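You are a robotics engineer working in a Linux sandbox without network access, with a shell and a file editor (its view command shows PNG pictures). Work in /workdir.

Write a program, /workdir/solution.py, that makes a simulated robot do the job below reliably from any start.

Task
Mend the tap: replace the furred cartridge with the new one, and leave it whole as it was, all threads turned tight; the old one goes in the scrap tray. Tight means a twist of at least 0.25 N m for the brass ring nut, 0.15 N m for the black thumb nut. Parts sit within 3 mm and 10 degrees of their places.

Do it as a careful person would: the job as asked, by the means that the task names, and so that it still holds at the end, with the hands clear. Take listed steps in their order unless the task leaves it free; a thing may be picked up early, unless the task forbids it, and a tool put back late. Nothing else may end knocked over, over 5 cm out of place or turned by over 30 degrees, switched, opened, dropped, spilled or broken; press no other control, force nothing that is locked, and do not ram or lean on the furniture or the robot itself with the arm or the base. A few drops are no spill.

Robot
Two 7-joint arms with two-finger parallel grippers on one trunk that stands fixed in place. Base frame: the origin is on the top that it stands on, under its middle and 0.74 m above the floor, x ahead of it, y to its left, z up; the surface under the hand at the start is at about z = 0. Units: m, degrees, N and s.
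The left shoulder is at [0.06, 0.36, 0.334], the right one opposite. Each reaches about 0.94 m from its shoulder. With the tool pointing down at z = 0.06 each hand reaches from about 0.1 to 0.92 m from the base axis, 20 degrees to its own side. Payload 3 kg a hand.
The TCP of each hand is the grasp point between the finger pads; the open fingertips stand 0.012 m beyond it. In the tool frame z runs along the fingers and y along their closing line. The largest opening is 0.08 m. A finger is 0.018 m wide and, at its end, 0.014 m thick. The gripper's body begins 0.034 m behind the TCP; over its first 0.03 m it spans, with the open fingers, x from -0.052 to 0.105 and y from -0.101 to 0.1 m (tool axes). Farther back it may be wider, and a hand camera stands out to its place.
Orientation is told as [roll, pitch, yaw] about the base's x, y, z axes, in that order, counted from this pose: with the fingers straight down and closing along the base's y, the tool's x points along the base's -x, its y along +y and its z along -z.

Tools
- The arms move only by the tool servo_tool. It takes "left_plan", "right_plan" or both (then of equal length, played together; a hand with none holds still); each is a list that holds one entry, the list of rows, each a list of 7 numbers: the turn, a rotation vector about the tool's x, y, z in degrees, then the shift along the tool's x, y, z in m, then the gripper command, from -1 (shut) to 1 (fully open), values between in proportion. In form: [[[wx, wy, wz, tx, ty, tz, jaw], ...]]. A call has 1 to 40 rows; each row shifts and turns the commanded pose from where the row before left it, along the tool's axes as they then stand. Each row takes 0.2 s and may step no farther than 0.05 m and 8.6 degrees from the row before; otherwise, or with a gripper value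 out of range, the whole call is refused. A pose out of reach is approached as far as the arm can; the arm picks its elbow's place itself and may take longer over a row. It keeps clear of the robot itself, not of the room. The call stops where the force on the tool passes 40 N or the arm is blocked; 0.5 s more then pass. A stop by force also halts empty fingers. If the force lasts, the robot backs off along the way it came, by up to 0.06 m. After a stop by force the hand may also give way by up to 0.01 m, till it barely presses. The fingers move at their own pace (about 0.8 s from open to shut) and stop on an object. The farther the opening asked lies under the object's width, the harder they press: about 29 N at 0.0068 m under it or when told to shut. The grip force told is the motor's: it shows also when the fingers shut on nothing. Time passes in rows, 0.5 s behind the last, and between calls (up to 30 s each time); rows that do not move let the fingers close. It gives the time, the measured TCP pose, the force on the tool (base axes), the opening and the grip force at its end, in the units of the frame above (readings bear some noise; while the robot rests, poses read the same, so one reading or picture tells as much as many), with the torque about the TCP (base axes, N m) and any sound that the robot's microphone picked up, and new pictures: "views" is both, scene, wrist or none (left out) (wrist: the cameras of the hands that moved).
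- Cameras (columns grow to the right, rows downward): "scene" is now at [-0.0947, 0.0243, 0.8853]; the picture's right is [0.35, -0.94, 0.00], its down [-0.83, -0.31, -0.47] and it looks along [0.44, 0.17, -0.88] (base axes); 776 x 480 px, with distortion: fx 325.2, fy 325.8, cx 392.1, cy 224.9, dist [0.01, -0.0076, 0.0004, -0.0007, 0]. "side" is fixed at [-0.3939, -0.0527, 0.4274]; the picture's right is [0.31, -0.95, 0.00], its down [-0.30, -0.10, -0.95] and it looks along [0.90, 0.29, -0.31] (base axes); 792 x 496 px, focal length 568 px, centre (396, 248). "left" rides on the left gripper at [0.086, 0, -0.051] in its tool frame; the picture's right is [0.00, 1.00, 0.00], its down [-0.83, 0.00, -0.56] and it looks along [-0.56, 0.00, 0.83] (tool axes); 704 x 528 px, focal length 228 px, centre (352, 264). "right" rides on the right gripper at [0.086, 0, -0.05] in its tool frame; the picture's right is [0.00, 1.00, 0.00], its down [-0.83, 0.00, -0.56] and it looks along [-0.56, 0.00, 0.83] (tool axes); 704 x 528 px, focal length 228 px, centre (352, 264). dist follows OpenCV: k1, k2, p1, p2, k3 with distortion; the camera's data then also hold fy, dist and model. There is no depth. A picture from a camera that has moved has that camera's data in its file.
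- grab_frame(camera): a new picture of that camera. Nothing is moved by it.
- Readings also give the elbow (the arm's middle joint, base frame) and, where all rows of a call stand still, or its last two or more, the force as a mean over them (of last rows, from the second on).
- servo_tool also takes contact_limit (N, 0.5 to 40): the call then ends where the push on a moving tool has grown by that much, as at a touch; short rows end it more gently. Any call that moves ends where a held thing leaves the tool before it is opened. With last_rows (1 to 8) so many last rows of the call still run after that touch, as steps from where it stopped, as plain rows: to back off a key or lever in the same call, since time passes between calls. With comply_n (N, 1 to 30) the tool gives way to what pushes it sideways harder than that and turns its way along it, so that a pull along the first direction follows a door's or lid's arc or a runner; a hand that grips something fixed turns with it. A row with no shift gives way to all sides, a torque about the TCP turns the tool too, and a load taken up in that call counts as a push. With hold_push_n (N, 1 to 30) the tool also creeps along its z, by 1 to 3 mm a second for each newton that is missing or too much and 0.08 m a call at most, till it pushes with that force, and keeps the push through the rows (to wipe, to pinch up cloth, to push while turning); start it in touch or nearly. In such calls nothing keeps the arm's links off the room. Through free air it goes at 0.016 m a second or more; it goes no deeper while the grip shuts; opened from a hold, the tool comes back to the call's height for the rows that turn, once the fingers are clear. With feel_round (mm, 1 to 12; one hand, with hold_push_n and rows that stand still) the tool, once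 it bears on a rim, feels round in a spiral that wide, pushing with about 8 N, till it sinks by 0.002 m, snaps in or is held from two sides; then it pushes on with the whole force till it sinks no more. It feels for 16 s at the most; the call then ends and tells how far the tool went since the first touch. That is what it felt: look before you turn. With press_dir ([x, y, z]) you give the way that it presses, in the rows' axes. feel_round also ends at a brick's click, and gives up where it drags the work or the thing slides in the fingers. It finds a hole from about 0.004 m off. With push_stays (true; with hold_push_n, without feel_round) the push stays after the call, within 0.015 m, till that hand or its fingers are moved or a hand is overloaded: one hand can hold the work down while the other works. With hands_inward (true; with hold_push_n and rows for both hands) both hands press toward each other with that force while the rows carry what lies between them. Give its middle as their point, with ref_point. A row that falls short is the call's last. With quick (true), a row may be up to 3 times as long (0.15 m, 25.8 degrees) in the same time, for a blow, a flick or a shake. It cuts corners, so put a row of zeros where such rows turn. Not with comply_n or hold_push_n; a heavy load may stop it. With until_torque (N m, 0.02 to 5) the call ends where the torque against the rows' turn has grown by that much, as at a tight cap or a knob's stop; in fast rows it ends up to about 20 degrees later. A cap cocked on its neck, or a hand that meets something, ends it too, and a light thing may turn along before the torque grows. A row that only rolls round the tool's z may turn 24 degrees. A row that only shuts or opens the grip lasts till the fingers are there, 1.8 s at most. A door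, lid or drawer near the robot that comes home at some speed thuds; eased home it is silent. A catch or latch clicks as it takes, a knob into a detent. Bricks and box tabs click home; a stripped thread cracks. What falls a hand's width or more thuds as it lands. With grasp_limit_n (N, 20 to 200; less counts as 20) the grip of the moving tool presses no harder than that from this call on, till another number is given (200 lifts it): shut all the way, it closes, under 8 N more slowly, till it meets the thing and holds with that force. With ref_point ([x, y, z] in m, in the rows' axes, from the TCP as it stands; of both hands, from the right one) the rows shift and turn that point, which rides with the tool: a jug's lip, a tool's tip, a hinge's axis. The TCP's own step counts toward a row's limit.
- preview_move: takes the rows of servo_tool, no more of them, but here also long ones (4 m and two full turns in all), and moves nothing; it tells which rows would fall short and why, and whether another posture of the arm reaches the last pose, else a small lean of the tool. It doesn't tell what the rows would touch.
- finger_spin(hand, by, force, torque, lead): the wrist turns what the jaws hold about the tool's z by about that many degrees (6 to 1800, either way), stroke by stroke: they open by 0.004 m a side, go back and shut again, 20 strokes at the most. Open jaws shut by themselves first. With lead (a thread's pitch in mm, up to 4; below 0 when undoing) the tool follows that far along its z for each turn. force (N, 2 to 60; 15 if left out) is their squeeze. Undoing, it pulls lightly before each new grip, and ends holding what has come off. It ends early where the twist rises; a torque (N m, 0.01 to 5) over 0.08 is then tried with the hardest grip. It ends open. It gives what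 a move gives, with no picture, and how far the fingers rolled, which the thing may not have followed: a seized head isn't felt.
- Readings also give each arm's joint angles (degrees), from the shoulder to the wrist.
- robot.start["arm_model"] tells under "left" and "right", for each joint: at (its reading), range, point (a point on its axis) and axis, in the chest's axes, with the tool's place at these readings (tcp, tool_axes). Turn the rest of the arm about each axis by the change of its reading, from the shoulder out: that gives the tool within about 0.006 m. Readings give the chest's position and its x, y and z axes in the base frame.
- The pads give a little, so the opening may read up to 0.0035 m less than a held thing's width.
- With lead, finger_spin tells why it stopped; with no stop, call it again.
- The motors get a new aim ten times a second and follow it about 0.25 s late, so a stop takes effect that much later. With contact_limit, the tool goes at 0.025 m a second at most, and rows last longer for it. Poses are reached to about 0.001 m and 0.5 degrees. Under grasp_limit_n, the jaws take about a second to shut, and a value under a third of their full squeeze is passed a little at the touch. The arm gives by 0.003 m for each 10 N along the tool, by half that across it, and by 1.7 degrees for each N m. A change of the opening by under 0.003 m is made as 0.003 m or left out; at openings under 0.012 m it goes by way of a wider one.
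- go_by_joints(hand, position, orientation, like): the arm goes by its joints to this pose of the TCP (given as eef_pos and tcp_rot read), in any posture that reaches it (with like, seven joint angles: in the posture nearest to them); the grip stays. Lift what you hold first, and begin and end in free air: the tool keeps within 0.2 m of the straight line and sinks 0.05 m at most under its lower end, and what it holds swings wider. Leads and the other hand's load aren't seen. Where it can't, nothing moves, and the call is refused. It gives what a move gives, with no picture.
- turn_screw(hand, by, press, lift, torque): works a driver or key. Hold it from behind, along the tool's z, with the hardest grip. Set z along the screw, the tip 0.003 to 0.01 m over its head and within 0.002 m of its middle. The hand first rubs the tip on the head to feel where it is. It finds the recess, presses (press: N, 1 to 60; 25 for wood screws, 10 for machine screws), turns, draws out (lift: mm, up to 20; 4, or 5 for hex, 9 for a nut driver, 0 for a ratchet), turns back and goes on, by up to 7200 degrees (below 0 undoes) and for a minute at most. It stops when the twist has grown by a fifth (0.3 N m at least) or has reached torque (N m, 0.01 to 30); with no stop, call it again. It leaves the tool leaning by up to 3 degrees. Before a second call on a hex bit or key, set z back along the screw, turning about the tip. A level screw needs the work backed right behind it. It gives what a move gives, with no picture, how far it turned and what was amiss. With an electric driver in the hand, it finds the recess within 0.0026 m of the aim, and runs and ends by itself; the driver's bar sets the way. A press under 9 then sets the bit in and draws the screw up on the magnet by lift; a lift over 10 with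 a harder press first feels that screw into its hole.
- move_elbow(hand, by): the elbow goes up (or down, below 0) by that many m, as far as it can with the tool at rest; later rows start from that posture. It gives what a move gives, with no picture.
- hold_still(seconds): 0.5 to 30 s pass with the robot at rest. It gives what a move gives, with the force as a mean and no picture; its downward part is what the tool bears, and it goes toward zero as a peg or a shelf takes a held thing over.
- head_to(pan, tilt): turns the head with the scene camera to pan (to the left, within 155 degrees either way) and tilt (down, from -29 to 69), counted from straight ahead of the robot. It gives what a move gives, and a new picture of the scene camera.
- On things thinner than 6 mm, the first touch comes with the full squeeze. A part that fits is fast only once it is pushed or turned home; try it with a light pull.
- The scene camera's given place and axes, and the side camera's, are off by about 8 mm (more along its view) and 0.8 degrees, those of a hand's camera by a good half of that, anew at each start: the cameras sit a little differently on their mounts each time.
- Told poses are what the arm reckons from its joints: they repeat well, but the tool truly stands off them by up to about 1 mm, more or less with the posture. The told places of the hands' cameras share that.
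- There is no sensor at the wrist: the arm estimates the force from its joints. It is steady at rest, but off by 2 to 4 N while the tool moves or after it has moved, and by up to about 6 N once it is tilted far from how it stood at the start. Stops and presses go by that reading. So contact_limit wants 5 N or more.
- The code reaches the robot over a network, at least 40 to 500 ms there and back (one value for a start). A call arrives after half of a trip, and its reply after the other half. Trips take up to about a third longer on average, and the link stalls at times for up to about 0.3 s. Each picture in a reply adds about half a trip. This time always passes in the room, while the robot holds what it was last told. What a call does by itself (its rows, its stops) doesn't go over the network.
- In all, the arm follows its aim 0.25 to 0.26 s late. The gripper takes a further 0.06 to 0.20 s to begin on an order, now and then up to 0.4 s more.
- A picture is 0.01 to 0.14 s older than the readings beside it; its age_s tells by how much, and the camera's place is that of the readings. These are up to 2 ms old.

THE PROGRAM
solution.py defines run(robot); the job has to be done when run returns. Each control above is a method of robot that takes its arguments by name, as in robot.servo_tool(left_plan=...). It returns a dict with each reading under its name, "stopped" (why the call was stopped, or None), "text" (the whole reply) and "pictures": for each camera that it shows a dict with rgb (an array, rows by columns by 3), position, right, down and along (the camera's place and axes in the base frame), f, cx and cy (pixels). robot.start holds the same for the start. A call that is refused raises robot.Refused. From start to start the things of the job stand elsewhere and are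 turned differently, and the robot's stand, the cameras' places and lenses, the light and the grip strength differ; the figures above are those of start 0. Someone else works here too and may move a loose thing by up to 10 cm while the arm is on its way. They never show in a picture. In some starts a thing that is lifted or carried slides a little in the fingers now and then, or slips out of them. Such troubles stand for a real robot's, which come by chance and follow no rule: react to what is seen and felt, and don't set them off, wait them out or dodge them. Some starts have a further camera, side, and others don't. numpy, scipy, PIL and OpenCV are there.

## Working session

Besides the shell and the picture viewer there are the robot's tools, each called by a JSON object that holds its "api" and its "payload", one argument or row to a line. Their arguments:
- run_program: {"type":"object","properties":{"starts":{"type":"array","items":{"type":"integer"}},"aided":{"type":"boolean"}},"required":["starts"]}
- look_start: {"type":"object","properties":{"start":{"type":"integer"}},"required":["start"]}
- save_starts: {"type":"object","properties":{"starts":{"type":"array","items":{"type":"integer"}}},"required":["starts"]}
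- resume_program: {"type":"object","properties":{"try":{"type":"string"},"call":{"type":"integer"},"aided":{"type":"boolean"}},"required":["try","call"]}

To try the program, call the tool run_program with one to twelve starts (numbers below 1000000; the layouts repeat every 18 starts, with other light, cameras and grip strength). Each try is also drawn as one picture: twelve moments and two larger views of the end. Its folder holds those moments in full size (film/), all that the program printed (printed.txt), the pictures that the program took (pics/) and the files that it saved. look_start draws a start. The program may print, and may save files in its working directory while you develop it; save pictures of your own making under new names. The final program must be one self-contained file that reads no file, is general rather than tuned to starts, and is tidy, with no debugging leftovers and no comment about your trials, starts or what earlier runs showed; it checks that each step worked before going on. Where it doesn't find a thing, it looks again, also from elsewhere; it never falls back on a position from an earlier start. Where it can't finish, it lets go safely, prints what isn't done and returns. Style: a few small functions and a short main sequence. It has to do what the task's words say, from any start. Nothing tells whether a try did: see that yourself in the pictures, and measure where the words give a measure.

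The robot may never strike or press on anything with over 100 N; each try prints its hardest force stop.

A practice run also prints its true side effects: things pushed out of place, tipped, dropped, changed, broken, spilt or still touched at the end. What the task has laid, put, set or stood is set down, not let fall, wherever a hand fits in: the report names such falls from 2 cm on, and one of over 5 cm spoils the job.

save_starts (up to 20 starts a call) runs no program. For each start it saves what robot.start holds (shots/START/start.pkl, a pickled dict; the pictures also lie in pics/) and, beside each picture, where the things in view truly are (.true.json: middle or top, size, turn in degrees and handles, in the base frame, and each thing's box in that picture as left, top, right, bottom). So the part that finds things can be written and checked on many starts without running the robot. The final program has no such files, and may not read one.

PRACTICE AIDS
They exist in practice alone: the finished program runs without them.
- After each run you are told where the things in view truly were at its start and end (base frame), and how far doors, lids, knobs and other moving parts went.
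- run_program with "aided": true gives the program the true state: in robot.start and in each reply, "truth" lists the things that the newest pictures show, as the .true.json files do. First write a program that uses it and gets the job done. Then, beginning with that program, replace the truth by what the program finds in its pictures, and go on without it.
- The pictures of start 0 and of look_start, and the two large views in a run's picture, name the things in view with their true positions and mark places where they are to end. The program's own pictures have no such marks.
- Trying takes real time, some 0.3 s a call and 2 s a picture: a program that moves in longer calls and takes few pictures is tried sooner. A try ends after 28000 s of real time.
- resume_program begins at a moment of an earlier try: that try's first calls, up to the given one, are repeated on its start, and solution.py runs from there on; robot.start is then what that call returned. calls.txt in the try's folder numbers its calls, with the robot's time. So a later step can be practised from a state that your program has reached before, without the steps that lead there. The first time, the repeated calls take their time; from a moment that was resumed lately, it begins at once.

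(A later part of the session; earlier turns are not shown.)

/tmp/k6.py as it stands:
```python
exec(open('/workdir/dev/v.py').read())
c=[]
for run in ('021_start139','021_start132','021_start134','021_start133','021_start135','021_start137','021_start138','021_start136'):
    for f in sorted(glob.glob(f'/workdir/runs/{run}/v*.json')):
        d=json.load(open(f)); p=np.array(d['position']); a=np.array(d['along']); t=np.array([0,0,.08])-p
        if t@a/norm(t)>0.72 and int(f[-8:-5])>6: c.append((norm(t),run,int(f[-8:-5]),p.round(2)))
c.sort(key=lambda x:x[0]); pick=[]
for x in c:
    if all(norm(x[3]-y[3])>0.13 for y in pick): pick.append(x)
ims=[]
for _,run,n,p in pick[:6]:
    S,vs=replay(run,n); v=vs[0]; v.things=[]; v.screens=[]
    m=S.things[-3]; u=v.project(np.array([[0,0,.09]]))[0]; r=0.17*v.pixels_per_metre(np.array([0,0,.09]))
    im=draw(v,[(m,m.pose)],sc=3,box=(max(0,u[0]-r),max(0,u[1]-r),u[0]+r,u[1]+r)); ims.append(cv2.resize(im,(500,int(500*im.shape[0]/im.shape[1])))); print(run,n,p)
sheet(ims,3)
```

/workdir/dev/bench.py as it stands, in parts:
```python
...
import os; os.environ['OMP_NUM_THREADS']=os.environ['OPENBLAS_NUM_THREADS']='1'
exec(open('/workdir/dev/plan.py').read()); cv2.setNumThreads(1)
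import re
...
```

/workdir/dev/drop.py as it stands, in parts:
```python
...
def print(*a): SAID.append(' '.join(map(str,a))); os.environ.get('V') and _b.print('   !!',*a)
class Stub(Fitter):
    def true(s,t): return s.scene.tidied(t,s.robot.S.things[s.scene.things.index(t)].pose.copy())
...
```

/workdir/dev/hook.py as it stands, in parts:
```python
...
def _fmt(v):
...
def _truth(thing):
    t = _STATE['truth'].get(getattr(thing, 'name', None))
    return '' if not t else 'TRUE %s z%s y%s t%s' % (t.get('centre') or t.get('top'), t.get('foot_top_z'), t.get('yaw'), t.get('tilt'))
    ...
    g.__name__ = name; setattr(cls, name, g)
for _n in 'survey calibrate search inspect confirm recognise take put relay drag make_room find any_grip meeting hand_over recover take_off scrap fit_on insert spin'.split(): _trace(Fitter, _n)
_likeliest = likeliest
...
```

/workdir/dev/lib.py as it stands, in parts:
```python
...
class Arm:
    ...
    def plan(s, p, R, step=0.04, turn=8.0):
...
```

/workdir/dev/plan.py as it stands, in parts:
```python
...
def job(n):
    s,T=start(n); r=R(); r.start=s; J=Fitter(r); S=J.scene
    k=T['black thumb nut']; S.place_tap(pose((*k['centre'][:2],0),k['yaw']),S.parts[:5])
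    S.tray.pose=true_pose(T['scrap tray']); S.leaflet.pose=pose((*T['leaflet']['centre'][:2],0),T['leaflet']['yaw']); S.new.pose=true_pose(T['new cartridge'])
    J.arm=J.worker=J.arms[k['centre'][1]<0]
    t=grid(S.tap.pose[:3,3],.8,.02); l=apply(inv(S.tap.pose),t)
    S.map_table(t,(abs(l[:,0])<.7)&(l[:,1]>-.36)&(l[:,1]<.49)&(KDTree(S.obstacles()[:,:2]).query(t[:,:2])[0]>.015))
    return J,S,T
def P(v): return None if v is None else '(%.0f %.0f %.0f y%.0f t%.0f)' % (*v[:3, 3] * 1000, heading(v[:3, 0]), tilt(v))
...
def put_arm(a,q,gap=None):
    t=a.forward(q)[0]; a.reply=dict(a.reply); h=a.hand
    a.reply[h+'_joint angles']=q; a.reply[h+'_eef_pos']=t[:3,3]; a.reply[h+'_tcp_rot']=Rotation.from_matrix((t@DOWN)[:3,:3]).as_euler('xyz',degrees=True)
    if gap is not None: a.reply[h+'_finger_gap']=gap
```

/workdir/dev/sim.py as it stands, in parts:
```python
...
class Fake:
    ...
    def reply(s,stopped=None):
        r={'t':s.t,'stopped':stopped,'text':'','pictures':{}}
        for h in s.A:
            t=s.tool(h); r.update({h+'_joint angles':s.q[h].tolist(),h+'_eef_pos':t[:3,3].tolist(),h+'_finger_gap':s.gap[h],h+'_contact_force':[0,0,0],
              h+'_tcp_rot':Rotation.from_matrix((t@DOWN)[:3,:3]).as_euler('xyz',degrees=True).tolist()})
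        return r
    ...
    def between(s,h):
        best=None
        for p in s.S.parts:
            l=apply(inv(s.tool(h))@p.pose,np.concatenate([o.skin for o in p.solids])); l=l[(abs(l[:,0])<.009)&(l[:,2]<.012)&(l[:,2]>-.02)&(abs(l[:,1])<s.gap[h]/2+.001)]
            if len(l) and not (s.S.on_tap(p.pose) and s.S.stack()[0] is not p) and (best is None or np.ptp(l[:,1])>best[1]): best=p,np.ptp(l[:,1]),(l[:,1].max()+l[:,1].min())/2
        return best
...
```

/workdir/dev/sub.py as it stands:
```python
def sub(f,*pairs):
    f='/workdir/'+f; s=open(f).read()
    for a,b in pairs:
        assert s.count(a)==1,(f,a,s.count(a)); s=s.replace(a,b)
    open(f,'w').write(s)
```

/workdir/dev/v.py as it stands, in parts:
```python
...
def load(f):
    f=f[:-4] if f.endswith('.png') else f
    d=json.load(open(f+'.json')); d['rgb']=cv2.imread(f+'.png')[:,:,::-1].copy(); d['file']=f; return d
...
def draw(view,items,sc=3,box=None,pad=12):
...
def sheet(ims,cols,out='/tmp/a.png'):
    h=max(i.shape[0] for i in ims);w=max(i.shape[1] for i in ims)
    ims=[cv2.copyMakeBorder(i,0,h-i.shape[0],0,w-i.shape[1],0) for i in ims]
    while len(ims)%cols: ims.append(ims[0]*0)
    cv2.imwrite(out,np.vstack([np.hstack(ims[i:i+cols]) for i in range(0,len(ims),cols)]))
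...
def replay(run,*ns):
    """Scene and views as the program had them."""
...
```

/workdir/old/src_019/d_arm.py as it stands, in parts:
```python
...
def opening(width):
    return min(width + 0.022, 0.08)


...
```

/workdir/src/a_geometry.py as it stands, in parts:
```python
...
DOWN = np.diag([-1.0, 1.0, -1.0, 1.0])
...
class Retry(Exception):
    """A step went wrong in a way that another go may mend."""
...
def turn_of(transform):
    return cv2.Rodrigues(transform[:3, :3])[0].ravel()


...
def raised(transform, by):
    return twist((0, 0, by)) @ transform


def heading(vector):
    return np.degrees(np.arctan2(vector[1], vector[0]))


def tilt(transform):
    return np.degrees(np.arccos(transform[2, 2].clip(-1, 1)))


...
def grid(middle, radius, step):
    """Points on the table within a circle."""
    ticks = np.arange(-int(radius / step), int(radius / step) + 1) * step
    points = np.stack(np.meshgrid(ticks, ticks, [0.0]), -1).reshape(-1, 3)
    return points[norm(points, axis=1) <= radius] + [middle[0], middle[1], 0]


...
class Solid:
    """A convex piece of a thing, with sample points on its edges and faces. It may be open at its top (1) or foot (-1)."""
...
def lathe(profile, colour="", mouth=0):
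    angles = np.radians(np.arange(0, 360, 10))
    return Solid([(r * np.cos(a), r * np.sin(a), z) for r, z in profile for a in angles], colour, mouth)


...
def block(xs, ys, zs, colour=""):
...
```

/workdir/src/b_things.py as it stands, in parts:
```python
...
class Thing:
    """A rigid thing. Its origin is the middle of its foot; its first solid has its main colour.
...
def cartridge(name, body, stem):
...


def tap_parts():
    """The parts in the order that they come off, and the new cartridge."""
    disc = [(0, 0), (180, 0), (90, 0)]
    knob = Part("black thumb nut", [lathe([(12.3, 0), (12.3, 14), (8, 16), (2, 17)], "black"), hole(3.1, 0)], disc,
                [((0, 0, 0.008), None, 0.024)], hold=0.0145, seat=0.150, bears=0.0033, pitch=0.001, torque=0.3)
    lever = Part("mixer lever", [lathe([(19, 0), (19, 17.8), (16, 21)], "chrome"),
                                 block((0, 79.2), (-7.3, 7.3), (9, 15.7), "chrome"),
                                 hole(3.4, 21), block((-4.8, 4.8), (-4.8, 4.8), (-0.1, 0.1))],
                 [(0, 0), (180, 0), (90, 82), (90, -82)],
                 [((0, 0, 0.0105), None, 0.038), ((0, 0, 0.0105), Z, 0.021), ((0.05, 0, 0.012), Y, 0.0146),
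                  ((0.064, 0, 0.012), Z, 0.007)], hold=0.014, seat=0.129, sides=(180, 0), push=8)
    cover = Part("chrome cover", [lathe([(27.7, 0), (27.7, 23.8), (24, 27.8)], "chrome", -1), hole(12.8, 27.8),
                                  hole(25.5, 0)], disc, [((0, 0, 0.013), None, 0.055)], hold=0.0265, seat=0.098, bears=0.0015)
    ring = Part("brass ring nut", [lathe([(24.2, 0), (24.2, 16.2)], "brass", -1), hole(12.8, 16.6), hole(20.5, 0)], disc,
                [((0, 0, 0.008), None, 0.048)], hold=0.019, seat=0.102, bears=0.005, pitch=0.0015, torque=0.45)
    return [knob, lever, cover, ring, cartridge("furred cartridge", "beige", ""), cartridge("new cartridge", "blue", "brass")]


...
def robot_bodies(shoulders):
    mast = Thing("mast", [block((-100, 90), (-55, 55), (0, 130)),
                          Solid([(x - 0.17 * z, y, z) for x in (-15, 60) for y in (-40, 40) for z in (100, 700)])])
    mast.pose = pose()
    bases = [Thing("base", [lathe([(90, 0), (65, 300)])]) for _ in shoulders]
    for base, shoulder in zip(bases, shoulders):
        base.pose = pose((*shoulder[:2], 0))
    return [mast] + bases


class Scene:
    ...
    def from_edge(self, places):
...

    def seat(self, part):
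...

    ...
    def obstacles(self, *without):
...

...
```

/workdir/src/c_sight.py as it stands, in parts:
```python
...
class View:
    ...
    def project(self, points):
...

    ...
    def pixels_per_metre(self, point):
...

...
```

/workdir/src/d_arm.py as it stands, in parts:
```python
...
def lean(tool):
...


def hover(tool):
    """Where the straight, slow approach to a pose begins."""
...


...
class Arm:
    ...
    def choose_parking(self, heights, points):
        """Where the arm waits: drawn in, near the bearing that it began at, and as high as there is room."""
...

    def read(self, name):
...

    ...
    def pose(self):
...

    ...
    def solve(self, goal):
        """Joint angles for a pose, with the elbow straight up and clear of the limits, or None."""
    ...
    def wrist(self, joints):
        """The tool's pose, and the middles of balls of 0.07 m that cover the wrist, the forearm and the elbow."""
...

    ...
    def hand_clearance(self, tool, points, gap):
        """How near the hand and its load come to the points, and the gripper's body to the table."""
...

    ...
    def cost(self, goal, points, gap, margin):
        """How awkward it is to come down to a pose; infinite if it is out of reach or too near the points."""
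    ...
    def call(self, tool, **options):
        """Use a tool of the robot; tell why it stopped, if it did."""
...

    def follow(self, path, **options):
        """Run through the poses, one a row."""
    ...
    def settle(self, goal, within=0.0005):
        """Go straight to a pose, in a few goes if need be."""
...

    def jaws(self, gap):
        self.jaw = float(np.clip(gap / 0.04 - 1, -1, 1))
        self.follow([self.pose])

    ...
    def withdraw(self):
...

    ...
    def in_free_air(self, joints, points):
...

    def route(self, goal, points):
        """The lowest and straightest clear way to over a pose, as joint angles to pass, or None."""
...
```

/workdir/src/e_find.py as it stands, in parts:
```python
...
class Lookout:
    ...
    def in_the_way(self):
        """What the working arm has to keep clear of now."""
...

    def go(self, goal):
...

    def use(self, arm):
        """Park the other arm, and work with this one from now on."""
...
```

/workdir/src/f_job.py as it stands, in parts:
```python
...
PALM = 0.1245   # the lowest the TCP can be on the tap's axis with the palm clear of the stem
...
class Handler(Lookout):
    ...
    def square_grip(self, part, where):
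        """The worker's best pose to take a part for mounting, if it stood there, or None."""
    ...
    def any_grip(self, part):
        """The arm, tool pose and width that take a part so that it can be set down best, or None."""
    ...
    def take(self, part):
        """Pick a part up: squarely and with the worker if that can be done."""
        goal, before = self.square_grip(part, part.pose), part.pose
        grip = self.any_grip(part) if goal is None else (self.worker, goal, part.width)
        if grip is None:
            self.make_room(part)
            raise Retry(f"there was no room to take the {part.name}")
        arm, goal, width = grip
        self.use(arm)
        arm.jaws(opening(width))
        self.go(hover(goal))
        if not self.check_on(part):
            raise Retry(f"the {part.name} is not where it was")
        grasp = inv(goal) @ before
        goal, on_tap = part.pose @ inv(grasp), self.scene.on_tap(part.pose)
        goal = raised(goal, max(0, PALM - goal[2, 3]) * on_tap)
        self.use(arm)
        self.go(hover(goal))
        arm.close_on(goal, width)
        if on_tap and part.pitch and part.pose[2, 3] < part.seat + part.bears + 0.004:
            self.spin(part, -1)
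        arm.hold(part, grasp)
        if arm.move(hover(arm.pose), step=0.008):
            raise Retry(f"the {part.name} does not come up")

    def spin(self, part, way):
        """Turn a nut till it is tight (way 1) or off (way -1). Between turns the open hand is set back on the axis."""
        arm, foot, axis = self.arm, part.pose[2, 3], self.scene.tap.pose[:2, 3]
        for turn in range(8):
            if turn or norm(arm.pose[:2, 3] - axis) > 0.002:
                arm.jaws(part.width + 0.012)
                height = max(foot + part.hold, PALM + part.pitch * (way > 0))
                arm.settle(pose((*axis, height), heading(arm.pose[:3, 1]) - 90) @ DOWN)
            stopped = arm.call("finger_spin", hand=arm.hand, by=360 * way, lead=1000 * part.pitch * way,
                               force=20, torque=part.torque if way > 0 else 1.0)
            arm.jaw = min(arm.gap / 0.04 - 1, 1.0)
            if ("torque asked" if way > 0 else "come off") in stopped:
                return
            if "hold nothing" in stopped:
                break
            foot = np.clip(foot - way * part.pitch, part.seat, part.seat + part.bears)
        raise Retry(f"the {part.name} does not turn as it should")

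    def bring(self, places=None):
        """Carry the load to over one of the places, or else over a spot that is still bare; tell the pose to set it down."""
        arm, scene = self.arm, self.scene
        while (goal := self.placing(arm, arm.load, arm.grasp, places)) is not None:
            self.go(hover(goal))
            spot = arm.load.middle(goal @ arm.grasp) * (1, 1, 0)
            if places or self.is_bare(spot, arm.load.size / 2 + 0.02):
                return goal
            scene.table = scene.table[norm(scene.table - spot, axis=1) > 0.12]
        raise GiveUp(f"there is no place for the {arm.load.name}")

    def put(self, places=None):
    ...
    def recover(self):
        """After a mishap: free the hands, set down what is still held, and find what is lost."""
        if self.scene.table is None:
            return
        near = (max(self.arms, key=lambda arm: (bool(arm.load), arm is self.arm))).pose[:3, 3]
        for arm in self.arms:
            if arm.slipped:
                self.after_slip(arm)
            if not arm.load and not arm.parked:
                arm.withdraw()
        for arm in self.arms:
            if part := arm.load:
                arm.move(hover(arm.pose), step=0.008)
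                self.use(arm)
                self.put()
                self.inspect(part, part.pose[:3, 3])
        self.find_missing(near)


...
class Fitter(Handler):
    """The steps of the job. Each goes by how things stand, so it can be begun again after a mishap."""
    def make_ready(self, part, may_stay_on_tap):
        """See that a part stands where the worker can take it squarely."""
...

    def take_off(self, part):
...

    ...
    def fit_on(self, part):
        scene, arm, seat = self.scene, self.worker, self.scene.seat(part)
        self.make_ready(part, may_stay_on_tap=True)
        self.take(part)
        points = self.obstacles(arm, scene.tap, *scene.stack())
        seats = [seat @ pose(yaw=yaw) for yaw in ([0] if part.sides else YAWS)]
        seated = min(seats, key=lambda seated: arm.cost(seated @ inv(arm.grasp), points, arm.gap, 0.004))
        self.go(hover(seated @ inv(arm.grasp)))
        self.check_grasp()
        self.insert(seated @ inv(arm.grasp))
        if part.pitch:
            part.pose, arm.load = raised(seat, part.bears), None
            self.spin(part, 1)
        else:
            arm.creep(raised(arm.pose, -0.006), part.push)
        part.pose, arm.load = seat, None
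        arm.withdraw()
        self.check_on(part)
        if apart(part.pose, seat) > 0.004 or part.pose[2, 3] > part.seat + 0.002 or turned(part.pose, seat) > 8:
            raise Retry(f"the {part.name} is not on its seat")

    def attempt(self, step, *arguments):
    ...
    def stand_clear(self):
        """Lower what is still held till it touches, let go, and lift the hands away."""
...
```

View /tmp/a.png

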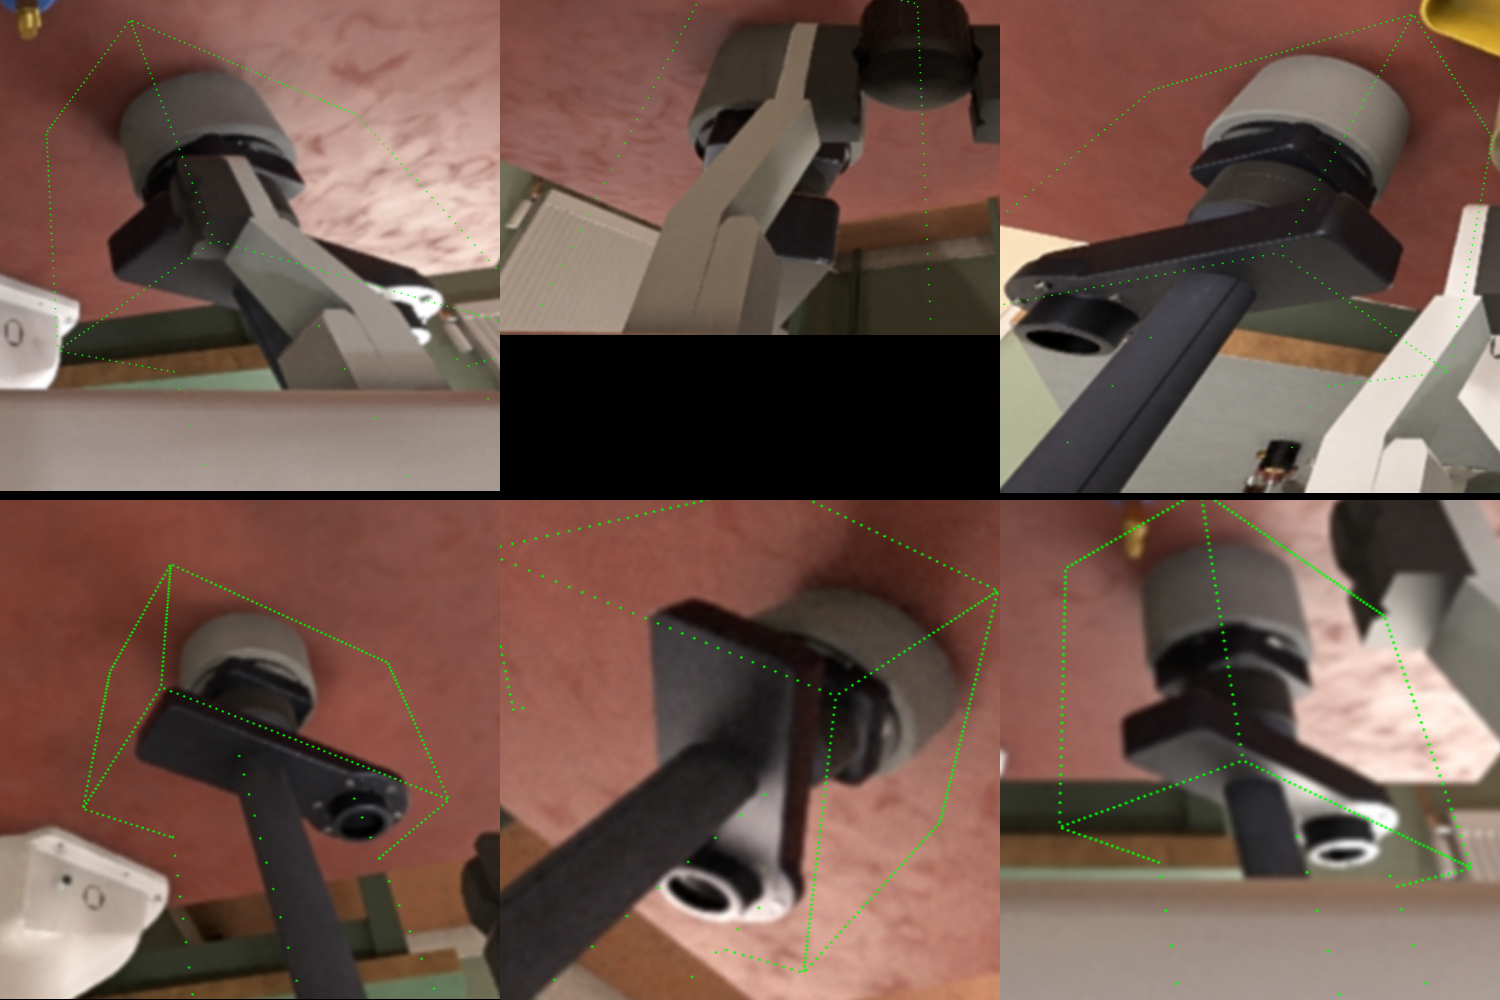

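```bash
cd /workdir; cat dev/sub.py; cat > dev/reach.py <<'EOF'
"""Map of how the new cartridge would be taken, by place.  reach.py layout [seed]"""
exec(open('/workdir/dev/plan.py').read())
n=int(sys.argv[1]); rng=np.random.default_rng(int(sys.argv[2]) if len(sys.argv)>2 else 0)
J,S,T=job(n)
for a in J.arms:
    a.choose_parking((0.62,0.56,0.5),S.obstacles()); put_arm(a,a.solve(a.parking))
for p in S.parts[:5]: p.pose=None
at=S.tap.pose[:3,3]; S.new.pose=None; tree=KDTree(S.obstacles()[:,:2]); out=[]
for dx in np.arange(0.04,-0.30,-0.04):
    row=''
    for dy in np.arange(0.28,-0.281,-0.04):
        p=at+(dx,dy,0); r=norm((dx,dy))
        if r>0.3 or S.from_edge(p[None])[0]<0.04: row+='    '; continue
        if tree.query(p[:2])[0]<0.04 or r<0.09 or min(norm(p[:2]-a.shoulder[:2]) for a in J.arms)<0.15: row+='  # '; continue
        S.new.pose=pose(p,rng.uniform(0,360))
        if J.square_grip(S.new,S.new.pose) is not None: row+='  S '; continue
        g=J.any_grip(S.new)
        row+='  . ' if g is None else '%s%02d '%('w' if g[0] is J.worker else 'o',lean(g[1]))
        if g: out.append((g[0].hand,g[1].tolist(),g[2]))
    print('%5.2f'%(at[0]+dx),row,flush=True)
json.dump(out,open(f'/tmp/reach{n}.json','w'))
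EOF
python3 - <<'EOF'
exec(open('/workdir/dev/sub.py').read())
sub('src/b_things.py',
("block((-100, 90), (-55, 55), (0, 130))","block((-100, 82), (-38, 38), (0, 120))"),
("lathe([(90, 0), (65, 300)])","lathe([(100, 0), (95, 300)])"))
EOF
(time python3 dev/reach.py 13 > /tmp/r13.txt 2>&1 &  python3 dev/reach.py 16 > /tmp/r16.txt 2>&1; wait) 2>&1 | grep real; cat /tmp/r13.txt /tmp/r16.txt
```

```text
def sub(f,*pairs):
    f='/workdir/'+f; s=open(f).read()
    for a,b in pairs:
        assert s.count(a)==1,(f,a,s.count(a)); s=s.replace(a,b)
    open(f,'w').write(s)
real	0m23.286s
 0.36   #   #   #   #   #   #   #   #   #   # w09 w10 w09   S   S 
 0.32   #   #   #   #   S   #   #   #   #   # w29 w25 w25 w19 w19 
 0.28   #   #   #   S   S   #   #   #   #   # w54 w35 w35 w29 w29 
 0.24   #   S   S   S   S   S   #   #   # o25 w40 w50 w39 w39 w35 
 0.20       S   S   S   S w14 w30 w40 o29 w39   #   #   # w50     
 0.16       S   S   S   S w20 w29 w39 w50   #   #   #   #   #     
 0.12           #   # w55 o00 w39 w50   #   #   #   #   #         
 0.08               #   # w45   . w54   #   #   #   #             
 0.04                       .   .   .   #   #                     
 0.38   S   S   S   S   S   #   #   #   #   #   #   #   #   #   # 
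 0.34   S w14 w14 w15 w25   #   #   #   #   #   #   #   #   #   # 
 0.30 w20 w24 w24 w29 w50   #   #   #   #   # w20   #   #   #   # 
 0.26 w29 w34 w35 w39 w39 w25   #   #   #   #   #   #   S   #   # 
 0.22     w45 w45 w50 w45 w45 w35 w34 w25   #   #   #   #   S     
 0.18     w50   #   #   #   # w44 w39 w29   #   #   #   #   #     
 0.14           #   #   #   #   # w50 w39   #   #   #   #         
 0.10               #   #   #   # w54 w40 w54   #   #             
 0.06                       #   #   #   .   .                     
```

```bash
cd /workdir; grep -ho "heard[^]']*" runs/0{16,17,18,19,20,21}*/log.txt | sort | uniq -c | sort -rn | head; python3 - <<'EOF'
exec(open('/workdir/dev/sub.py').read())
s=open('src/f_job.py').read()
a=s.index('    def spin(self, part, way):'); b=s.index('    def bring(self')
new='''    def spin(self, part, by, torque, anew=True):
        """Turn a nut with the fingers, and tell why that stopped. To begin anew, the open hand is set back on the axis."""
        arm, axis, way, foot = self.arm, self.scene.tap.pose[:2, 3], np.sign(by).item(), part.pose[2, 3]
        if anew or norm(arm.pose[:2, 3] - axis) > 0.002:
            arm.jaws(part.width + 0.012)
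            arm.wind_back(way)
            height = max(foot + part.hold, PALM + part.pitch * max(by, 0) / 360)
            arm.settle(pose((*axis, height), heading(arm.pose[:3, 1]) - 90) @ DOWN)
        stopped = arm.call("finger_spin", hand=arm.hand, by=by, lead=1000 * part.pitch * way, force=20, torque=torque)
        arm.jaw = min(arm.gap / 0.04 - 1, 1.0)
        part.pose = raised(part.pose, np.clip(-way * part.pitch, part.seat - foot, part.seat + part.bears - foot))
        if "hold nothing" in stopped:
            raise Retry(f"the fingers lost the {part.name}")
        return stopped

    def unscrew(self, part):
        if not any("come off" in self.spin(part, -360, 1.0, anew=turn > 0) for turn in range(9)):
            raise Retry(f"the {part.name} does not come off")

    def tighten(self, part):
        """Turn a nut till it stands its twist without giving way, and then pull it harder once more."""
        for turn in range(9):
            if "torque asked" in self.spin(part, 360, part.torque, anew=turn > 0) and self.arm.reply["fingers rolled"] < 30:
                return self.spin(part, 90, 1.8 * part.torque)
        raise Retry(f"the {part.name} does not get tight")

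'''
open('src/f_job.py','w').write(s[:a]+new+s[b:])
sub('src/f_job.py',("            self.spin(part, -1)\n","            self.unscrew(part)\n"),("            self.spin(part, 1)\n","            self.tighten(part)\n"),
("""            if not arm.load and not arm.parked:
                arm.withdraw()
        for arm in self.arms:
            if part := arm.load:""","""            if abs(arm.read("joint angles")[2]) > 45:
                arm.call("move_elbow", hand=arm.hand, by=0.3)
            if not arm.load and not arm.parked:
                arm.withdraw()
        for arm in self.arms:
            if part := arm.load:"""))
sub('src/b_things.py',("pitch=0.001, torque=0.3)","pitch=0.001, torque=0.18)"),("pitch=0.0015, torque=0.45)","pitch=0.0015, torque=0.28)"))
sub('src/d_arm.py',('''    def jaws(self, gap):''','''    def wind_back(self, way):
        """Roll the hand back, so that the wrist has room for strokes that way (1 is clockwise)."""
        start, angle = self.pose, self.side * (self.model["range"][6].mean() - self.read("joint angles")[6]) - 100 * way
        self.follow([start @ pose(yaw=part) for part in np.linspace(0, angle, int(abs(angle) / 8) + 2)[1:]])

    def jaws(self, gap):'''))
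EOF
grep -n "finger_spin" -A32 dev/fake.py dev/sim.py | head -70; cat dev/droptest.py
```

```text
     21 heard: pop
     15 heard: thud
     11 heard: snap
      3 heard: thud, thud
dev/fake.py:23:    def finger_spin(s,hand,by,**k):
dev/fake.py-24-        s.spun+=abs(by); end=s.spun>1200
dev/fake.py-25-        if end: s.spun=0
dev/fake.py-26-        return s.out(hand,('come off' if by<0 else 'torque asked') if end else None)
--
dev/sim.py:100:    def finger_spin(s,hand,by,**o):
dev/sim.py-101-        s.t+=20; s.held[hand]=None; b=s.between(hand)
dev/sim.py-102-        if not b: return s.reply('the jaws hold nothing')
dev/sim.py-103-        p=b[0]; s.gap[hand]=b[1]+.008
dev/sim.py-104-        if by>0: s.screwed.add(p); s.tight.add(p); p.pose=s.S.seat(p); return s.reply('torque asked')
dev/sim.py-105-        s.screwed.discard(p); s.tight.discard(p); p.pose=raised(s.S.seat(p),p.bears); s.q[hand]=s.A[hand].refine(s.q[hand],raised(s.tool(hand),max(0,p.seat+p.bears+p.hold-s.tool(hand)[2,3]))); s.jaws(hand,0); return s.reply('come off')
dev/sim.py-106-    def head_to(s,**o): s.note('head_to'); return {'pictures':s.start['pictures']}
dev/sim.py-107-    def grab_frame(s,camera):
dev/sim.py-108-        s.t+=.7; T=s.tool(camera); C=np.eye(4); C[:3]=np.transpose([(0,1,0),(-.829,0,-.559),(-.559,0,.829),(.086,0,-.051)]); C=T@C
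dev/sim.py-109-        u,v=np.meshgrid(np.arange(704.),np.arange(528.)); rays=np.stack([(u-351.5)/228,(v-263.5)/228,u*0+1],-1)@C[:3,:3].T; eye=C[:3,3]
dev/sim.py-110-        depth=np.where(rays[...,2]<-1e-3,-eye[2]/np.minimum(rays[...,2],-1e-3),99); l=apply(inv(s.S.tap.pose),eye+rays*depth[...,None])
dev/sim.py-111-        im=np.where(((abs(l[...,0])<.7)&(l[...,1]>-.36)&(l[...,1]<.49))[...,None],rgb('table'),(60,70,60))
dev/sim.py-112-        items=[(o,t.pose) for t in s.S.things if t is not s.S.wall for o in (s.walls if t is s.S.tray else t.solids)]+[(o,T) for o in gripper(s.gap[camera])]
dev/sim.py-113-        for o,w in items:
dev/sim.py-114-            c=apply(inv(C)@w,o.corners)
dev/sim.py-115-            if c[:,2].max()<.01: continue
dev/sim.py-116-            px=c[:,:2]/np.maximum(c[:,2:],.002)*228+(351.5,263.5); x0,y0=(px.min(0)-1).clip(0,(704,528)).astype(int); x1,y1=(px.max(0)+2).clip(0,(704,528)).astype(int)
dev/sim.py-117-            if x1<=x0 or y1<=y0: continue
dev/sim.py-118-            n=o.planes[:,:3]@w[:3,:3].T; room=-(o.planes[:,:3]@apply(inv(w),eye)+o.planes[:,3]); rate=(rays[y0:y1,x0:x1]@n.T).astype(np.float32)+1e-9; k=room.astype(np.float32)/rate
dev/sim.py-119-            ent=np.where(rate<0,k,0); face=ent.argmax(-1); d=ent.max(-1); hit=(d<np.where(rate>0,k,9).min(-1))&(d<depth[y0:y1,x0:x1])&(d>0)
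dev/sim.py-120-            col=np.array([rgb(o.colour,.25*(1-f[2])) if o.colour and (o.colour!='chrome' or f[2]>.5) else rgb('table',.7+.3*f[2]) for f in n])
dev/sim.py-121-            im[y0:y1,x0:x1][hit]=col[face[hit]]; depth[y0:y1,x0:x1][hit]=d[hit]
dev/sim.py-122-        im=cv2.GaussianBlur(im.clip(0,255).astype(np.uint8),(0,0),.6)
dev/sim.py-123-        return {'pictures':{camera:dict(rgb=im,position=eye,right=C[:3,0],down=C[:3,1],along=C[:3,2],f=228,cx=352,cy=264)}}
dev/sim.py-124-    def verdict(s):
dev/sim.py-125-        S=s.S; bad=[p.name for p in S.parts if p is not S.old and (apart(p.pose,S.seat(p))>.003 or p.sides and turned(p.pose,S.seat(p))>10)]+['loose']*(s.tight!={S.knob,S.ring})+['scrap']*(not S.in_tray(S.old))
dev/sim.py-126-        return 'OK' if not bad else 'FAILED %s'%bad
dev/sim.py-127-if __name__=='__main__':
dev/sim.py-128-    A=sys.argv; os.makedirs('/tmp/sim',exist_ok=True); os.chdir('/tmp/sim'); out=sys.stdout
dev/sim.py-129-    exec(open('/workdir/dev/hook.py').read().replace("cv2.imwrite(name + '.png'","os.environ.get('PICS') and cv2.imwrite(name + '.png'").replace("_b.print('%.0f' % _STATE['t'], *a, flush=True); ","_SAID.append('%.0f '%_STATE['t']+' '.join(map(str,a))); "))
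dev/sim.py-130-    for n in range(int(A[1]),int(A[2])+1):
dev/sim.py-131-        os.makedirs(f'/tmp/sim/{n}',exist_ok=True); os.chdir(f'/tmp/sim/{n}'); _LOG=open('log.txt','w'); _STATE['n']=0; _SAID=[]; c=time.process_time()
dev/sim.py-132-        F=Fake(n,*[float(x) for x in (A[3:]+[0,0])[:2]])


# ---- practice: let parts fall, then let the program put them right
def run(robot):
    f = Fitter(robot); s = f.scene; rng = np.random.default_rng(int(robot.start['pictures']['scene']['rgb'].sum()))
    def drop(p, near):
        f.make_ready(p, False); f.take(p); arm = f.arm; points = f.in_the_way()
        for _ in range(200):
            at = s.tap.pose[:3, 3] + pose(yaw=rng.uniform(0, 360))[:3, 0] * (rng.uniform(0.04, 0.1) if near else rng.uniform(0.17, 0.25))
            goal = pose(at + (0.19 if near else 0.11) * Z, rng.uniform(0, 360), rng.uniform(0, 20) if near else rng.uniform(65, 85)) @ DOWN
            if not near and (cdist([at], s.table).min() > .02 or s.from_edge(at[None])[0] < .2): continue
            if (q := arm.solve(goal)) is not None and arm.in_free_air(q, points) and arm.route(goal, points): break
        f.go(goal); arm.load = None; arm.jaws(0.08)
    def mend(p):
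        if p.pose is None: f.recover()
        f.take_off(p)
    try:
        f.attempt(f.survey)
        for p, near in ((s.knob, 0), (s.knob, 1), (s.lever, 1), (s.lever, 0), (s.cover, 1), (s.cover, 0), (s.new, 0), (s.ring, 0), (s.ring, 1)):
            f.attempt(f.take_off, p)
            if p is s.knob and not near or p is s.lever and near:
                f.attempt(f.drag, p)
            f.attempt(drop, p, near); print('DROPPED', p.name)
            f.attempt(mend, p); print('RIGHTED', _fmt(p), _truth(p))
    except GiveUp as why: print('GAVE UP', why)
    f.stand_clear()
```

```bash
cd /workdir; python3 - <<'EOF'
exec(open('/workdir/dev/sub.py').read())
sub('src/d_arm.py',("pose(yaw=part) for part in np","pose(yaw=roll) for roll in np"))
sub('dev/sim.py',("p.pose=s.S.seat(p); return s.reply('torque asked')","p.pose=s.S.seat(p); return dict(s.reply('torque asked'),**{'fingers rolled':1.0})"))
sub('dev/hook.py',("insert spin'.split()","insert unscrew tighten'.split()"))
EOF
cat > dev/droptest.py <<'EOF'


# ---- practice: let parts fall, then let the program put them right
_job = run
def _drops(robot, plan):
    f = Fitter(robot); s = f.scene; rng = np.random.default_rng(int(robot.start['pictures']['scene']['rgb'].sum()))
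    def drop(p, how):
        f.make_ready(p, False)
        if how == 'head':
            arm = f.worker; pts = f.obstacles(arm, p)
            grips = [(arm, g, w) for g, w in p.grips() if lean(g) > 44 and w == p.width and arm.cost(g, pts, opening(w), 0.002) < 2]
            if grips:
                f.square_grip, f.any_grip = (lambda *a: None), (lambda *a: grips[rng.integers(len(grips))])
        try: f.take(p)
        finally: f.__dict__.pop('square_grip', 0); f.__dict__.pop('any_grip', 0)
        arm = f.arm; points = f.in_the_way(); near = how == 'near'; best = []
        for _ in range(3000):
            at = s.tap.pose[:3, 3] + pose(yaw=rng.uniform(0, 360))[:3, 0] * (rng.uniform(0.04, 0.1) if near else rng.uniform(0.17, 0.3))
            if not near and (cdist([at], s.table).min() > .02 or s.from_edge(at[None])[0] < .2): continue
            goal = pose(at + (0.19 if near else rng.uniform(0.08, 0.15)) * Z, rng.uniform(0, 360), rng.uniform(0, 20) if near else 0 if how == 'side' else rng.uniform(65, 100) * rng.choice((-1, 1)), 85 * rng.choice((-1, 1)) * (how == 'side')) @ DOWN
            if how == 'head' and tilt(goal @ arm.grasp) < 125 and _ < 2000: continue
            if (q := arm.solve(goal)) is not None and arm.in_free_air(q, points) and arm.route(goal, points): break
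        else: print('NO DROP POSE'); f.put(); return
        f.go(goal); print('RELEASE', _fmt(goal @ arm.grasp)); arm.load = None; arm.jaws(0.08)
    def mend(p):
        if p.pose is None: f.recover()
        f.take_off(p)
    try:
        f.attempt(f.survey)
        for name, how in plan:
            p = getattr(s, name); f.attempt(f.take_off, p)
            if how:
                f.attempt(drop, p, how); print('DROPPED', p.name, how)
                f.attempt(mend, p); print('RIGHTED', _fmt(p), _truth(p))
            if _STATE['t'] > 1250: break
    except GiveUp as why: print('GAVE UP', why)
    f.stand_clear()
def _probe(robot):
    J = Fitter(robot); S = J.scene; J.attempt(J.survey); rng = np.random.default_rng(1); at = S.tap.pose[:3, 3]
    ghost = cartridge('ghost', 'blue', 'brass'); S.things.append(ghost); tree = KDTree(S.obstacles()[:, :2]); jobs = []
    def preview(arm, poses):
        steps = [inv(a) @ b for a, b in zip([arm.pose] + poses, poses)]
        return robot.preview_move(**{arm.hand + "_plan": [[[*np.degrees(turn_of(s)).tolist(), *s[:3, 3].tolist(), arm.jaw] for s in steps]]})["text"][:150]
    for p in grid(at, 0.3, 0.035):
        if S.from_edge(p[None])[0] < 0.04 or tree.query(p[:2])[0] < 0.04 or not 0.15 < min(norm(p[:2] - a.shoulder[:2]) for a in J.arms) < 0.36: continue
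        ghost.pose = pose(p, rng.uniform(0, 360)); g = J.square_grip(ghost, ghost.pose)
        if g := (J.worker, g, ghost.width) if g is not None else J.any_grip(ghost): jobs.append(g)
    ghost.pose = None
    for arm, goal, width in sorted(jobs, key=lambda j: j[0] is not J.worker):
        try:
            J.use(arm); arm.jaws(opening(width)); J.go(hover(goal))
            print('PROBE', arm.hand, _fmt(goal), arm.solve(goal).round().astype(int).tolist(), preview(arm, [between(arm.pose, goal, k / 3) for k in (1, 2, 3)]))
        except Retry as e: print('PROBE', arm.hand, _fmt(goal), 'TROUBLE', e)
    arm = J.worker; J.use(arm); J.go(pose(at + 0.25 * Z, 0) @ DOWN)
    for way in (1, -1):
        for _ in range(7):
            start = arm.pose; arm.follow([start @ pose(yaw=way * 5 * k) for k in range(1, 11)]); print('ROLL', arm.read('joint angles'), arm.reply['stopped'])
            if abs(arm.read('joint angles')[2]) > 70: break
        try:
            J.recover(); print('RECOVERED', arm.read('joint angles'), arm.pose[:3, 3]); J.go(pose(at + 0.25 * Z, 0) @ DOWN); print('BACK', arm.read('joint angles'))
        except Retry as e: print('STUCK', e)
    J.stand_clear()
_PLANS = {0: [('knob', 0), ('lever', 'side'), ('lever', 'near'), ('lever', 'head'), ('cover', 'head'), ('cover', 'near'), ('knob', 'head')],
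          3: [('knob', 0), ('lever', 0), ('cover', 0), ('ring', 'head'), ('ring', 'near'), ('cover', 'far'), ('new', 'far'), ('lever', 'side')],
          7: [('new', 'far'), ('knob', 'head'), ('new', 'near'), ('lever', 'side'), ('cover', 'head'), ('ring', 'far')]}
_CARTRIDGES = {0: (408, 371), 3: (423, -128), 7: (304, 491), 15: (150, -80), 16: (340, 377)}
def run(robot):
    at = next((np.array(t['centre'][:2]) * 1000 for t in robot.start['truth'] if t['name'] == 'cartridge'), np.zeros(2))
    layout = next((n for n, p in _CARTRIDGES.items() if norm(at - p) < 5), None); print('LAYOUT', layout)
    return _job(robot) if layout is None else _drops(robot, _PLANS[layout]) if layout in _PLANS else _probe(robot)
EOF
python3 - <<'EOF'
import json,glob
for n in (0,3,7,15,16):
    print(n,[ (f[-20:-10],t['centre']) for f in glob.glob(f'/workdir/shots/{n}/pics/*.true.json') for t in json.load(open(f))['things'] if t['name']=='cartridge'])
EOF
(time python3 dev/sim.py 13 13 > /tmp/s1.txt 2>&1 & python3 dev/sim.py 10 10 > /tmp/s2.txt 2>&1; wait) 2>&1 | grep real; tail -5 /tmp/s1.txt /tmp/s2.txt | cut -c1-300; grep "any_grip new" /tmp/sim/13/log.txt
```

```text
0 [('s/000_side', [0.409, 0.372, 0.04]), ('/000_scene', [0.409, 0.372, 0.04]), ('/000_right', [0.409, 0.372, 0.04]), ('s/000_left', [0.409, 0.372, 0.04])]
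3 [('s/000_side', [0.423, -0.129, 0.04]), ('/000_scene', [0.423, -0.129, 0.04]), ('/000_right', [0.423, -0.129, 0.04]), ('s/000_left', [0.423, -0.129, 0.04])]
7 [('s/000_side', [0.304, 0.49, 0.04]), ('/000_scene', [0.304, 0.49, 0.04]), ('/000_right', [0.304, 0.49, 0.04]), ('s/000_left', [0.304, 0.49, 0.04])]
15 [('s/000_side', [0.15, -0.081, 0.04]), ('/000_scene', [0.15, -0.081, 0.04]), ('/000_right', [0.15, -0.081, 0.04]), ('s/000_left', [0.15, -0.081, 0.04])]
16 [('s/000_side', [0.341, 0.376, 0.04]), ('/000_scene', [0.341, 0.376, 0.04]), ('/000_right', [0.341, 0.376, 0.04]), ('s/000_left', [0.341, 0.376, 0.04])]
real	5m57.223s
  222     any_grip new cartridge@(82.6 -162.5 0.0 y68 t0)
  222     = any_grip new cartridge@(82.6 -162.5 0.0 y68 t0) None share 0.74  cpu 0.2
  265     any_grip new cartridge@(82.6 -162.5 0.0 y68 t0)
  265     = any_grip new cartridge@(82.6 -162.5 0.0 y68 t0) None share 0.61  cpu 0.3
  295     any_grip new cartridge@(82.6 -162.5 0.0 y71 t0)
  295     = any_grip new cartridge@(82.6 -162.5 0.0 y71 t0) None share 0.62  cpu 0.2
  332     any_grip new cartridge@(82.6 -162.5 0.0 y69 t0)
  332     = any_grip new cartridge@(82.6 -162.5 0.0 y69 t0) None share 0.62  cpu 0.2
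  359     any_grip new cartridge@(82.6 -162.4 0.0 y69 t0)
  359     = any_grip new cartridge@(82.6 -162.4 0.0 y69 t0) None share 0.62  cpu 0.2
  380     any_grip new cartridge@(82.6 -162.5 0.0 y68 t0)
  380     = any_grip new cartridge@(82.6 -162.5 0.0 y68 t0) None share 0.65  cpu 0.2
  406     any_grip new cartridge@(82.6 -162.5 0.0 y70 t0)
  406     = any_grip new cartridge@(82.6 -162.5 0.0 y70 t0) None share 0.63  cpu 0.2
  435     any_grip new cartridge@(82.6 -162.5 0.0 y69 t0)
  435     = any_grip new cartridge@(82.6 -162.5 0.0 y69 t0) None share 0.64  cpu 0.3
  456     any_grip new cartridge@(82.6 -162.4 0.0 y68 t0)
  456     = any_grip new cartridge@(82.6 -162.4 0.0 y68 t0) None share 0.64  cpu 0.3
  482     any_grip new cartridge@(82.6 -162.5 0.0 y69 t0)
  482     = any_grip new cartridge@(82.6 -162.5 0.0 y69 t0) None share 0.64  cpu 0.3
  508     any_grip new cartridge@(82.6 -162.5 0.0 y71 t0)
  508     = any_grip new cartridge@(82.6 -162.5 0.0 y71 t0) None share 0.63  cpu 0.2
  535     any_grip new cartridge@(82.6 -162.5 0.0 y69 t0)
  535     = any_grip new cartridge@(82.6 -162.5 0.0 y69 t0) None share 0.70  cpu 0.2tail: option used in invalid context -- 5
```

```bash
cd /workdir; cat /tmp/s2.txt | cut -c1-200; cat > /tmp/k7.py <<'EOF'
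exec(open('/workdir/dev/plan.py').read())
J,S,T=job(13)
for a in J.arms:
    a.choose_parking((0.62,0.56,0.5),S.obstacles()); put_arm(a,a.solve(a.parking))
for p in S.parts[:5]: p.pose=None
for a in J.arms:
    pts=J.obstacles(a,S.new)
    for g,w in S.new.grips():
        if w>0.01: continue
        lo,hi=a.solve(g),a.solve(hover(g)); hc=a.hand_clearance(g,pts,opening(w))
        if lo is None or hc<=0: continue
        def who(q):
            t,b=a.wrist(q); d=cdist(b,pts); i,j=np.unravel_index(d.argmin(),d.shape); return 'ball%d %.0f@%s'%(i,1000*(d.min()-.07),(pts[j]*1000).round().astype(int).tolist())
        print(a.hand,P(g),'hand %.0f'%(1000*hc),who(lo),'| hover',None if hi is None else ('%.0f'%(1000*a.hand_clearance(hover(g),pts,opening(w))),who(hi)),lo.round().astype(int).tolist())
EOF
python3 /tmp/k7.py | head -70
```

```text
10 OK t 493 cpu 97 events 0
left (83 -162 64 y-21 t160) hand 0 ball2 0@[16, -40, 262] | hover ('7', 'ball2 -35@[0, -40, 354]') [88, 24, 0, 132, -51, 24, -66]
left (83 -162 64 y-21 t155) hand 1 ball2 -5@[16, -40, 262] | hover ('0', 'ball2 -49@[0, -40, 354]') [89, 24, 0, 132, -60, 27, -57]
left (83 -162 64 y-21 t150) hand 3 ball2 -12@[16, -40, 262] | hover ('0', 'ball2 -59@[0, -40, 354]') [91, 25, 0, 131, -67, 31, -50]
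left (83 -162 64 y-21 t145) hand 3 ball3 -20@[-4, -9, 377] | hover ('0', 'ball2 -61@[-29, -40, 354]') [92, 25, 0, 131, -72, 35, -44]
left (83 -162 64 y69 t180) hand 18 ball1 -18@[86, -195, 334] | hover ('21', 'ball0 -29@[86, -195, 334]') [88, 24, 0, 132, 0, 24, -23]
left (83 -162 64 y69 t175) hand 16 ball2 -7@[16, -40, 262] | hover ('28', 'ball0 -13@[86, -195, 334]') [88, 24, 0, 135, 7, 17, -30]
left (83 -162 64 y69 t175) hand 21 ball1 -30@[55, -214, 284] | hover ('19', 'ball0 -42@[86, -195, 334]') [88, 25, 0, 129, -4, 31, -20]
left (83 -162 64 y69 t170) hand 15 ball2 -21@[19, -40, 238] | hover ('25', 'ball0 7@[86, -195, 334]') [89, 24, 0, 137, 20, 11, -41]
left (83 -162 64 y69 t170) hand 25 ball1 -50@[55, -214, 284] | hover ('12', 'ball1 -62@[55, -214, 384]') [88, 26, 0, 125, -6, 38, -17]
left (83 -162 64 y69 t165) hand 15 ball2 -41@[19, -40, 238] | hover ('8', 'ball2 4@[4, -9, 331]') [92, 24, 0, 137, 44, 7, -62]
left (83 -162 64 y69 t165) hand 21 ball1 -62@[55, -214, 284] | hover ('0', 'ball0 -42@[55, -214, 284]') [89, 28, 0, 121, -8, 45, -16]
left (83 -162 64 y69 t160) hand 15 ball2 -45@[16, -40, 262] | hover ('0', 'ball2 -8@[4, 6, 331]') [94, 25, 0, 134, 72, 6, -87]
left (83 -162 64 y69 t160) hand 15 ball1 -48@[55, -214, 284] | hover ('0', 'ball1 -53@[29, -279, 384]') [89, 30, 0, 117, -9, 52, -15]
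left (83 -162 64 y69 t155) hand 15 ball3 -33@[-4, 3, 377] | hover ('0', 'ball2 -19@[4, 6, 331]') [94, 25, 0, 131, 95, 7, -110]
left (83 -162 64 y69 t155) hand 9 ball1 -56@[45, -266, 277] | hover ('0', 'ball0 -69@[44, -266, 300]') [90, 32, 0, 113, -10, 59, -14]
left (83 -162 64 y69 t150) hand 12 ball3 -24@[-4, -9, 377] | hover ('0', 'ball2 -17@[4, 6, 331]') [93, 25, 0, 130, 113, 10, -129]
left (83 -162 64 y69 t150) hand 4 ball1 -66@[41, -266, 265] | hover ('0', 'ball0 -61@[35, -292, 300]') [91, 35, 0, 109, -11, 65, -13]
left (83 -162 64 y69 t145) hand 11 ball3 -10@[-4, -9, 377] | hover ('0', 'ball2 -4@[0, 6, 354]') [91, 25, 0, 130, 125, 14, -142]
left (83 -162 64 y69 t140) hand 8 ball2 -2@[16, -40, 262] | hover ('0', 'ball2 13@[4, 6, 331]') [89, 24, 0, 131, 133, 19, -152]
left (83 -162 64 y-111 t160) hand 14 ball2 -45@[16, -40, 262] | hover None [94, 25, 0, 134, 72, 6, 93]
left (83 -162 64 y-111 t155) hand 18 ball3 -32@[-4, 3, 377] | hover ('0', 'ball2 -19@[4, 6, 331]') [94, 25, 0, 131, 95, 7, 70]
left (83 -162 64 y-111 t150) hand 12 ball3 -23@[-4, -9, 377] | hover ('0', 'ball2 -17@[4, 6, 331]') [93, 25, 0, 130, 113, 10, 51]
left (83 -162 64 y-111 t145) hand 11 ball3 -10@[-4, -9, 377] | hover ('0', 'ball2 -4@[0, 6, 354]') [91, 25, 0, 130, 125, 14, 38]
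left (83 -162 64 y-111 t140) hand 8 ball2 -2@[16, -40, 262] | hover ('0', 'ball2 13@[4, 6, 331]') [89, 24, 0, 131, 133, 19, 28]
right (83 -162 64 y69 t150) hand 12 ball0 27@[27, -40, 192] | hover ('0', 'ball0 49@[12, -40, 285]') [81, -1, 0, 171, 9, 40, -177]
right (83 -162 64 y69 t145) hand 11 ball0 18@[82, -38, 120] | hover ('0', 'ball0 55@[16, -9, 262]') [80, 2, 0, 168, 9, 45, -177]
right (83 -162 64 y69 t140) hand 8 ball0 9@[82, -38, 120] | hover ('0', 'ball0 60@[16, 6, 262]') [79, 5, 0, 164, 8, 50, -178]
right (83 -162 64 y-111 t150) hand 12 ball0 27@[27, -40, 192] | hover ('0', 'ball0 49@[12, -40, 285]') [81, -1, 0, 171, 9, 40, 3]
right (83 -162 64 y-111 t145) hand 11 ball0 18@[82, -38, 120] | hover ('0', 'ball0 55@[16, -9, 262]') [80, 2, 0, 168, 9, 45, 3]
right (83 -162 64 y-111 t140) hand 8 ball0 9@[82, -38, 120] | hover ('0', 'ball0 60@[16, 6, 262]') [79, 5, 0, 164, 8, 50, 2]
```

```bash
cd /workdir; cat >> /tmp/k6.py <<'EOF'
ims=[]
m=Thing('m',[block((-100,76),(-30,30),(88,108)),lathe([(38,0),(38,45)]),Solid([(x-0.17*z,y,z) for x in (6,36) for y in (-15,15) for z in (108,400)])]); m.pose=pose()
for _,run,n,p in [pick[i] for i in (0,2,3,4,5,6)]:
    S,vs=replay(run,n); v=vs[0]; v.things=[]; v.screens=[]
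    u=v.project(np.array([[0,0,.13]]))[0]; r=0.17*v.pixels_per_metre(np.array([0,0,.13]))
    im=draw(v,[(m,m.pose)],sc=3,box=(max(0,u[0]-r),max(0,u[1]-r),u[0]+r,u[1]+r)); ims.append(cv2.resize(im,(420,int(420*im.shape[0]/im.shape[1]))))
sheet(ims,3)
EOF
python3 /tmp/k6.py >/dev/null
```

```text
(no output)
```

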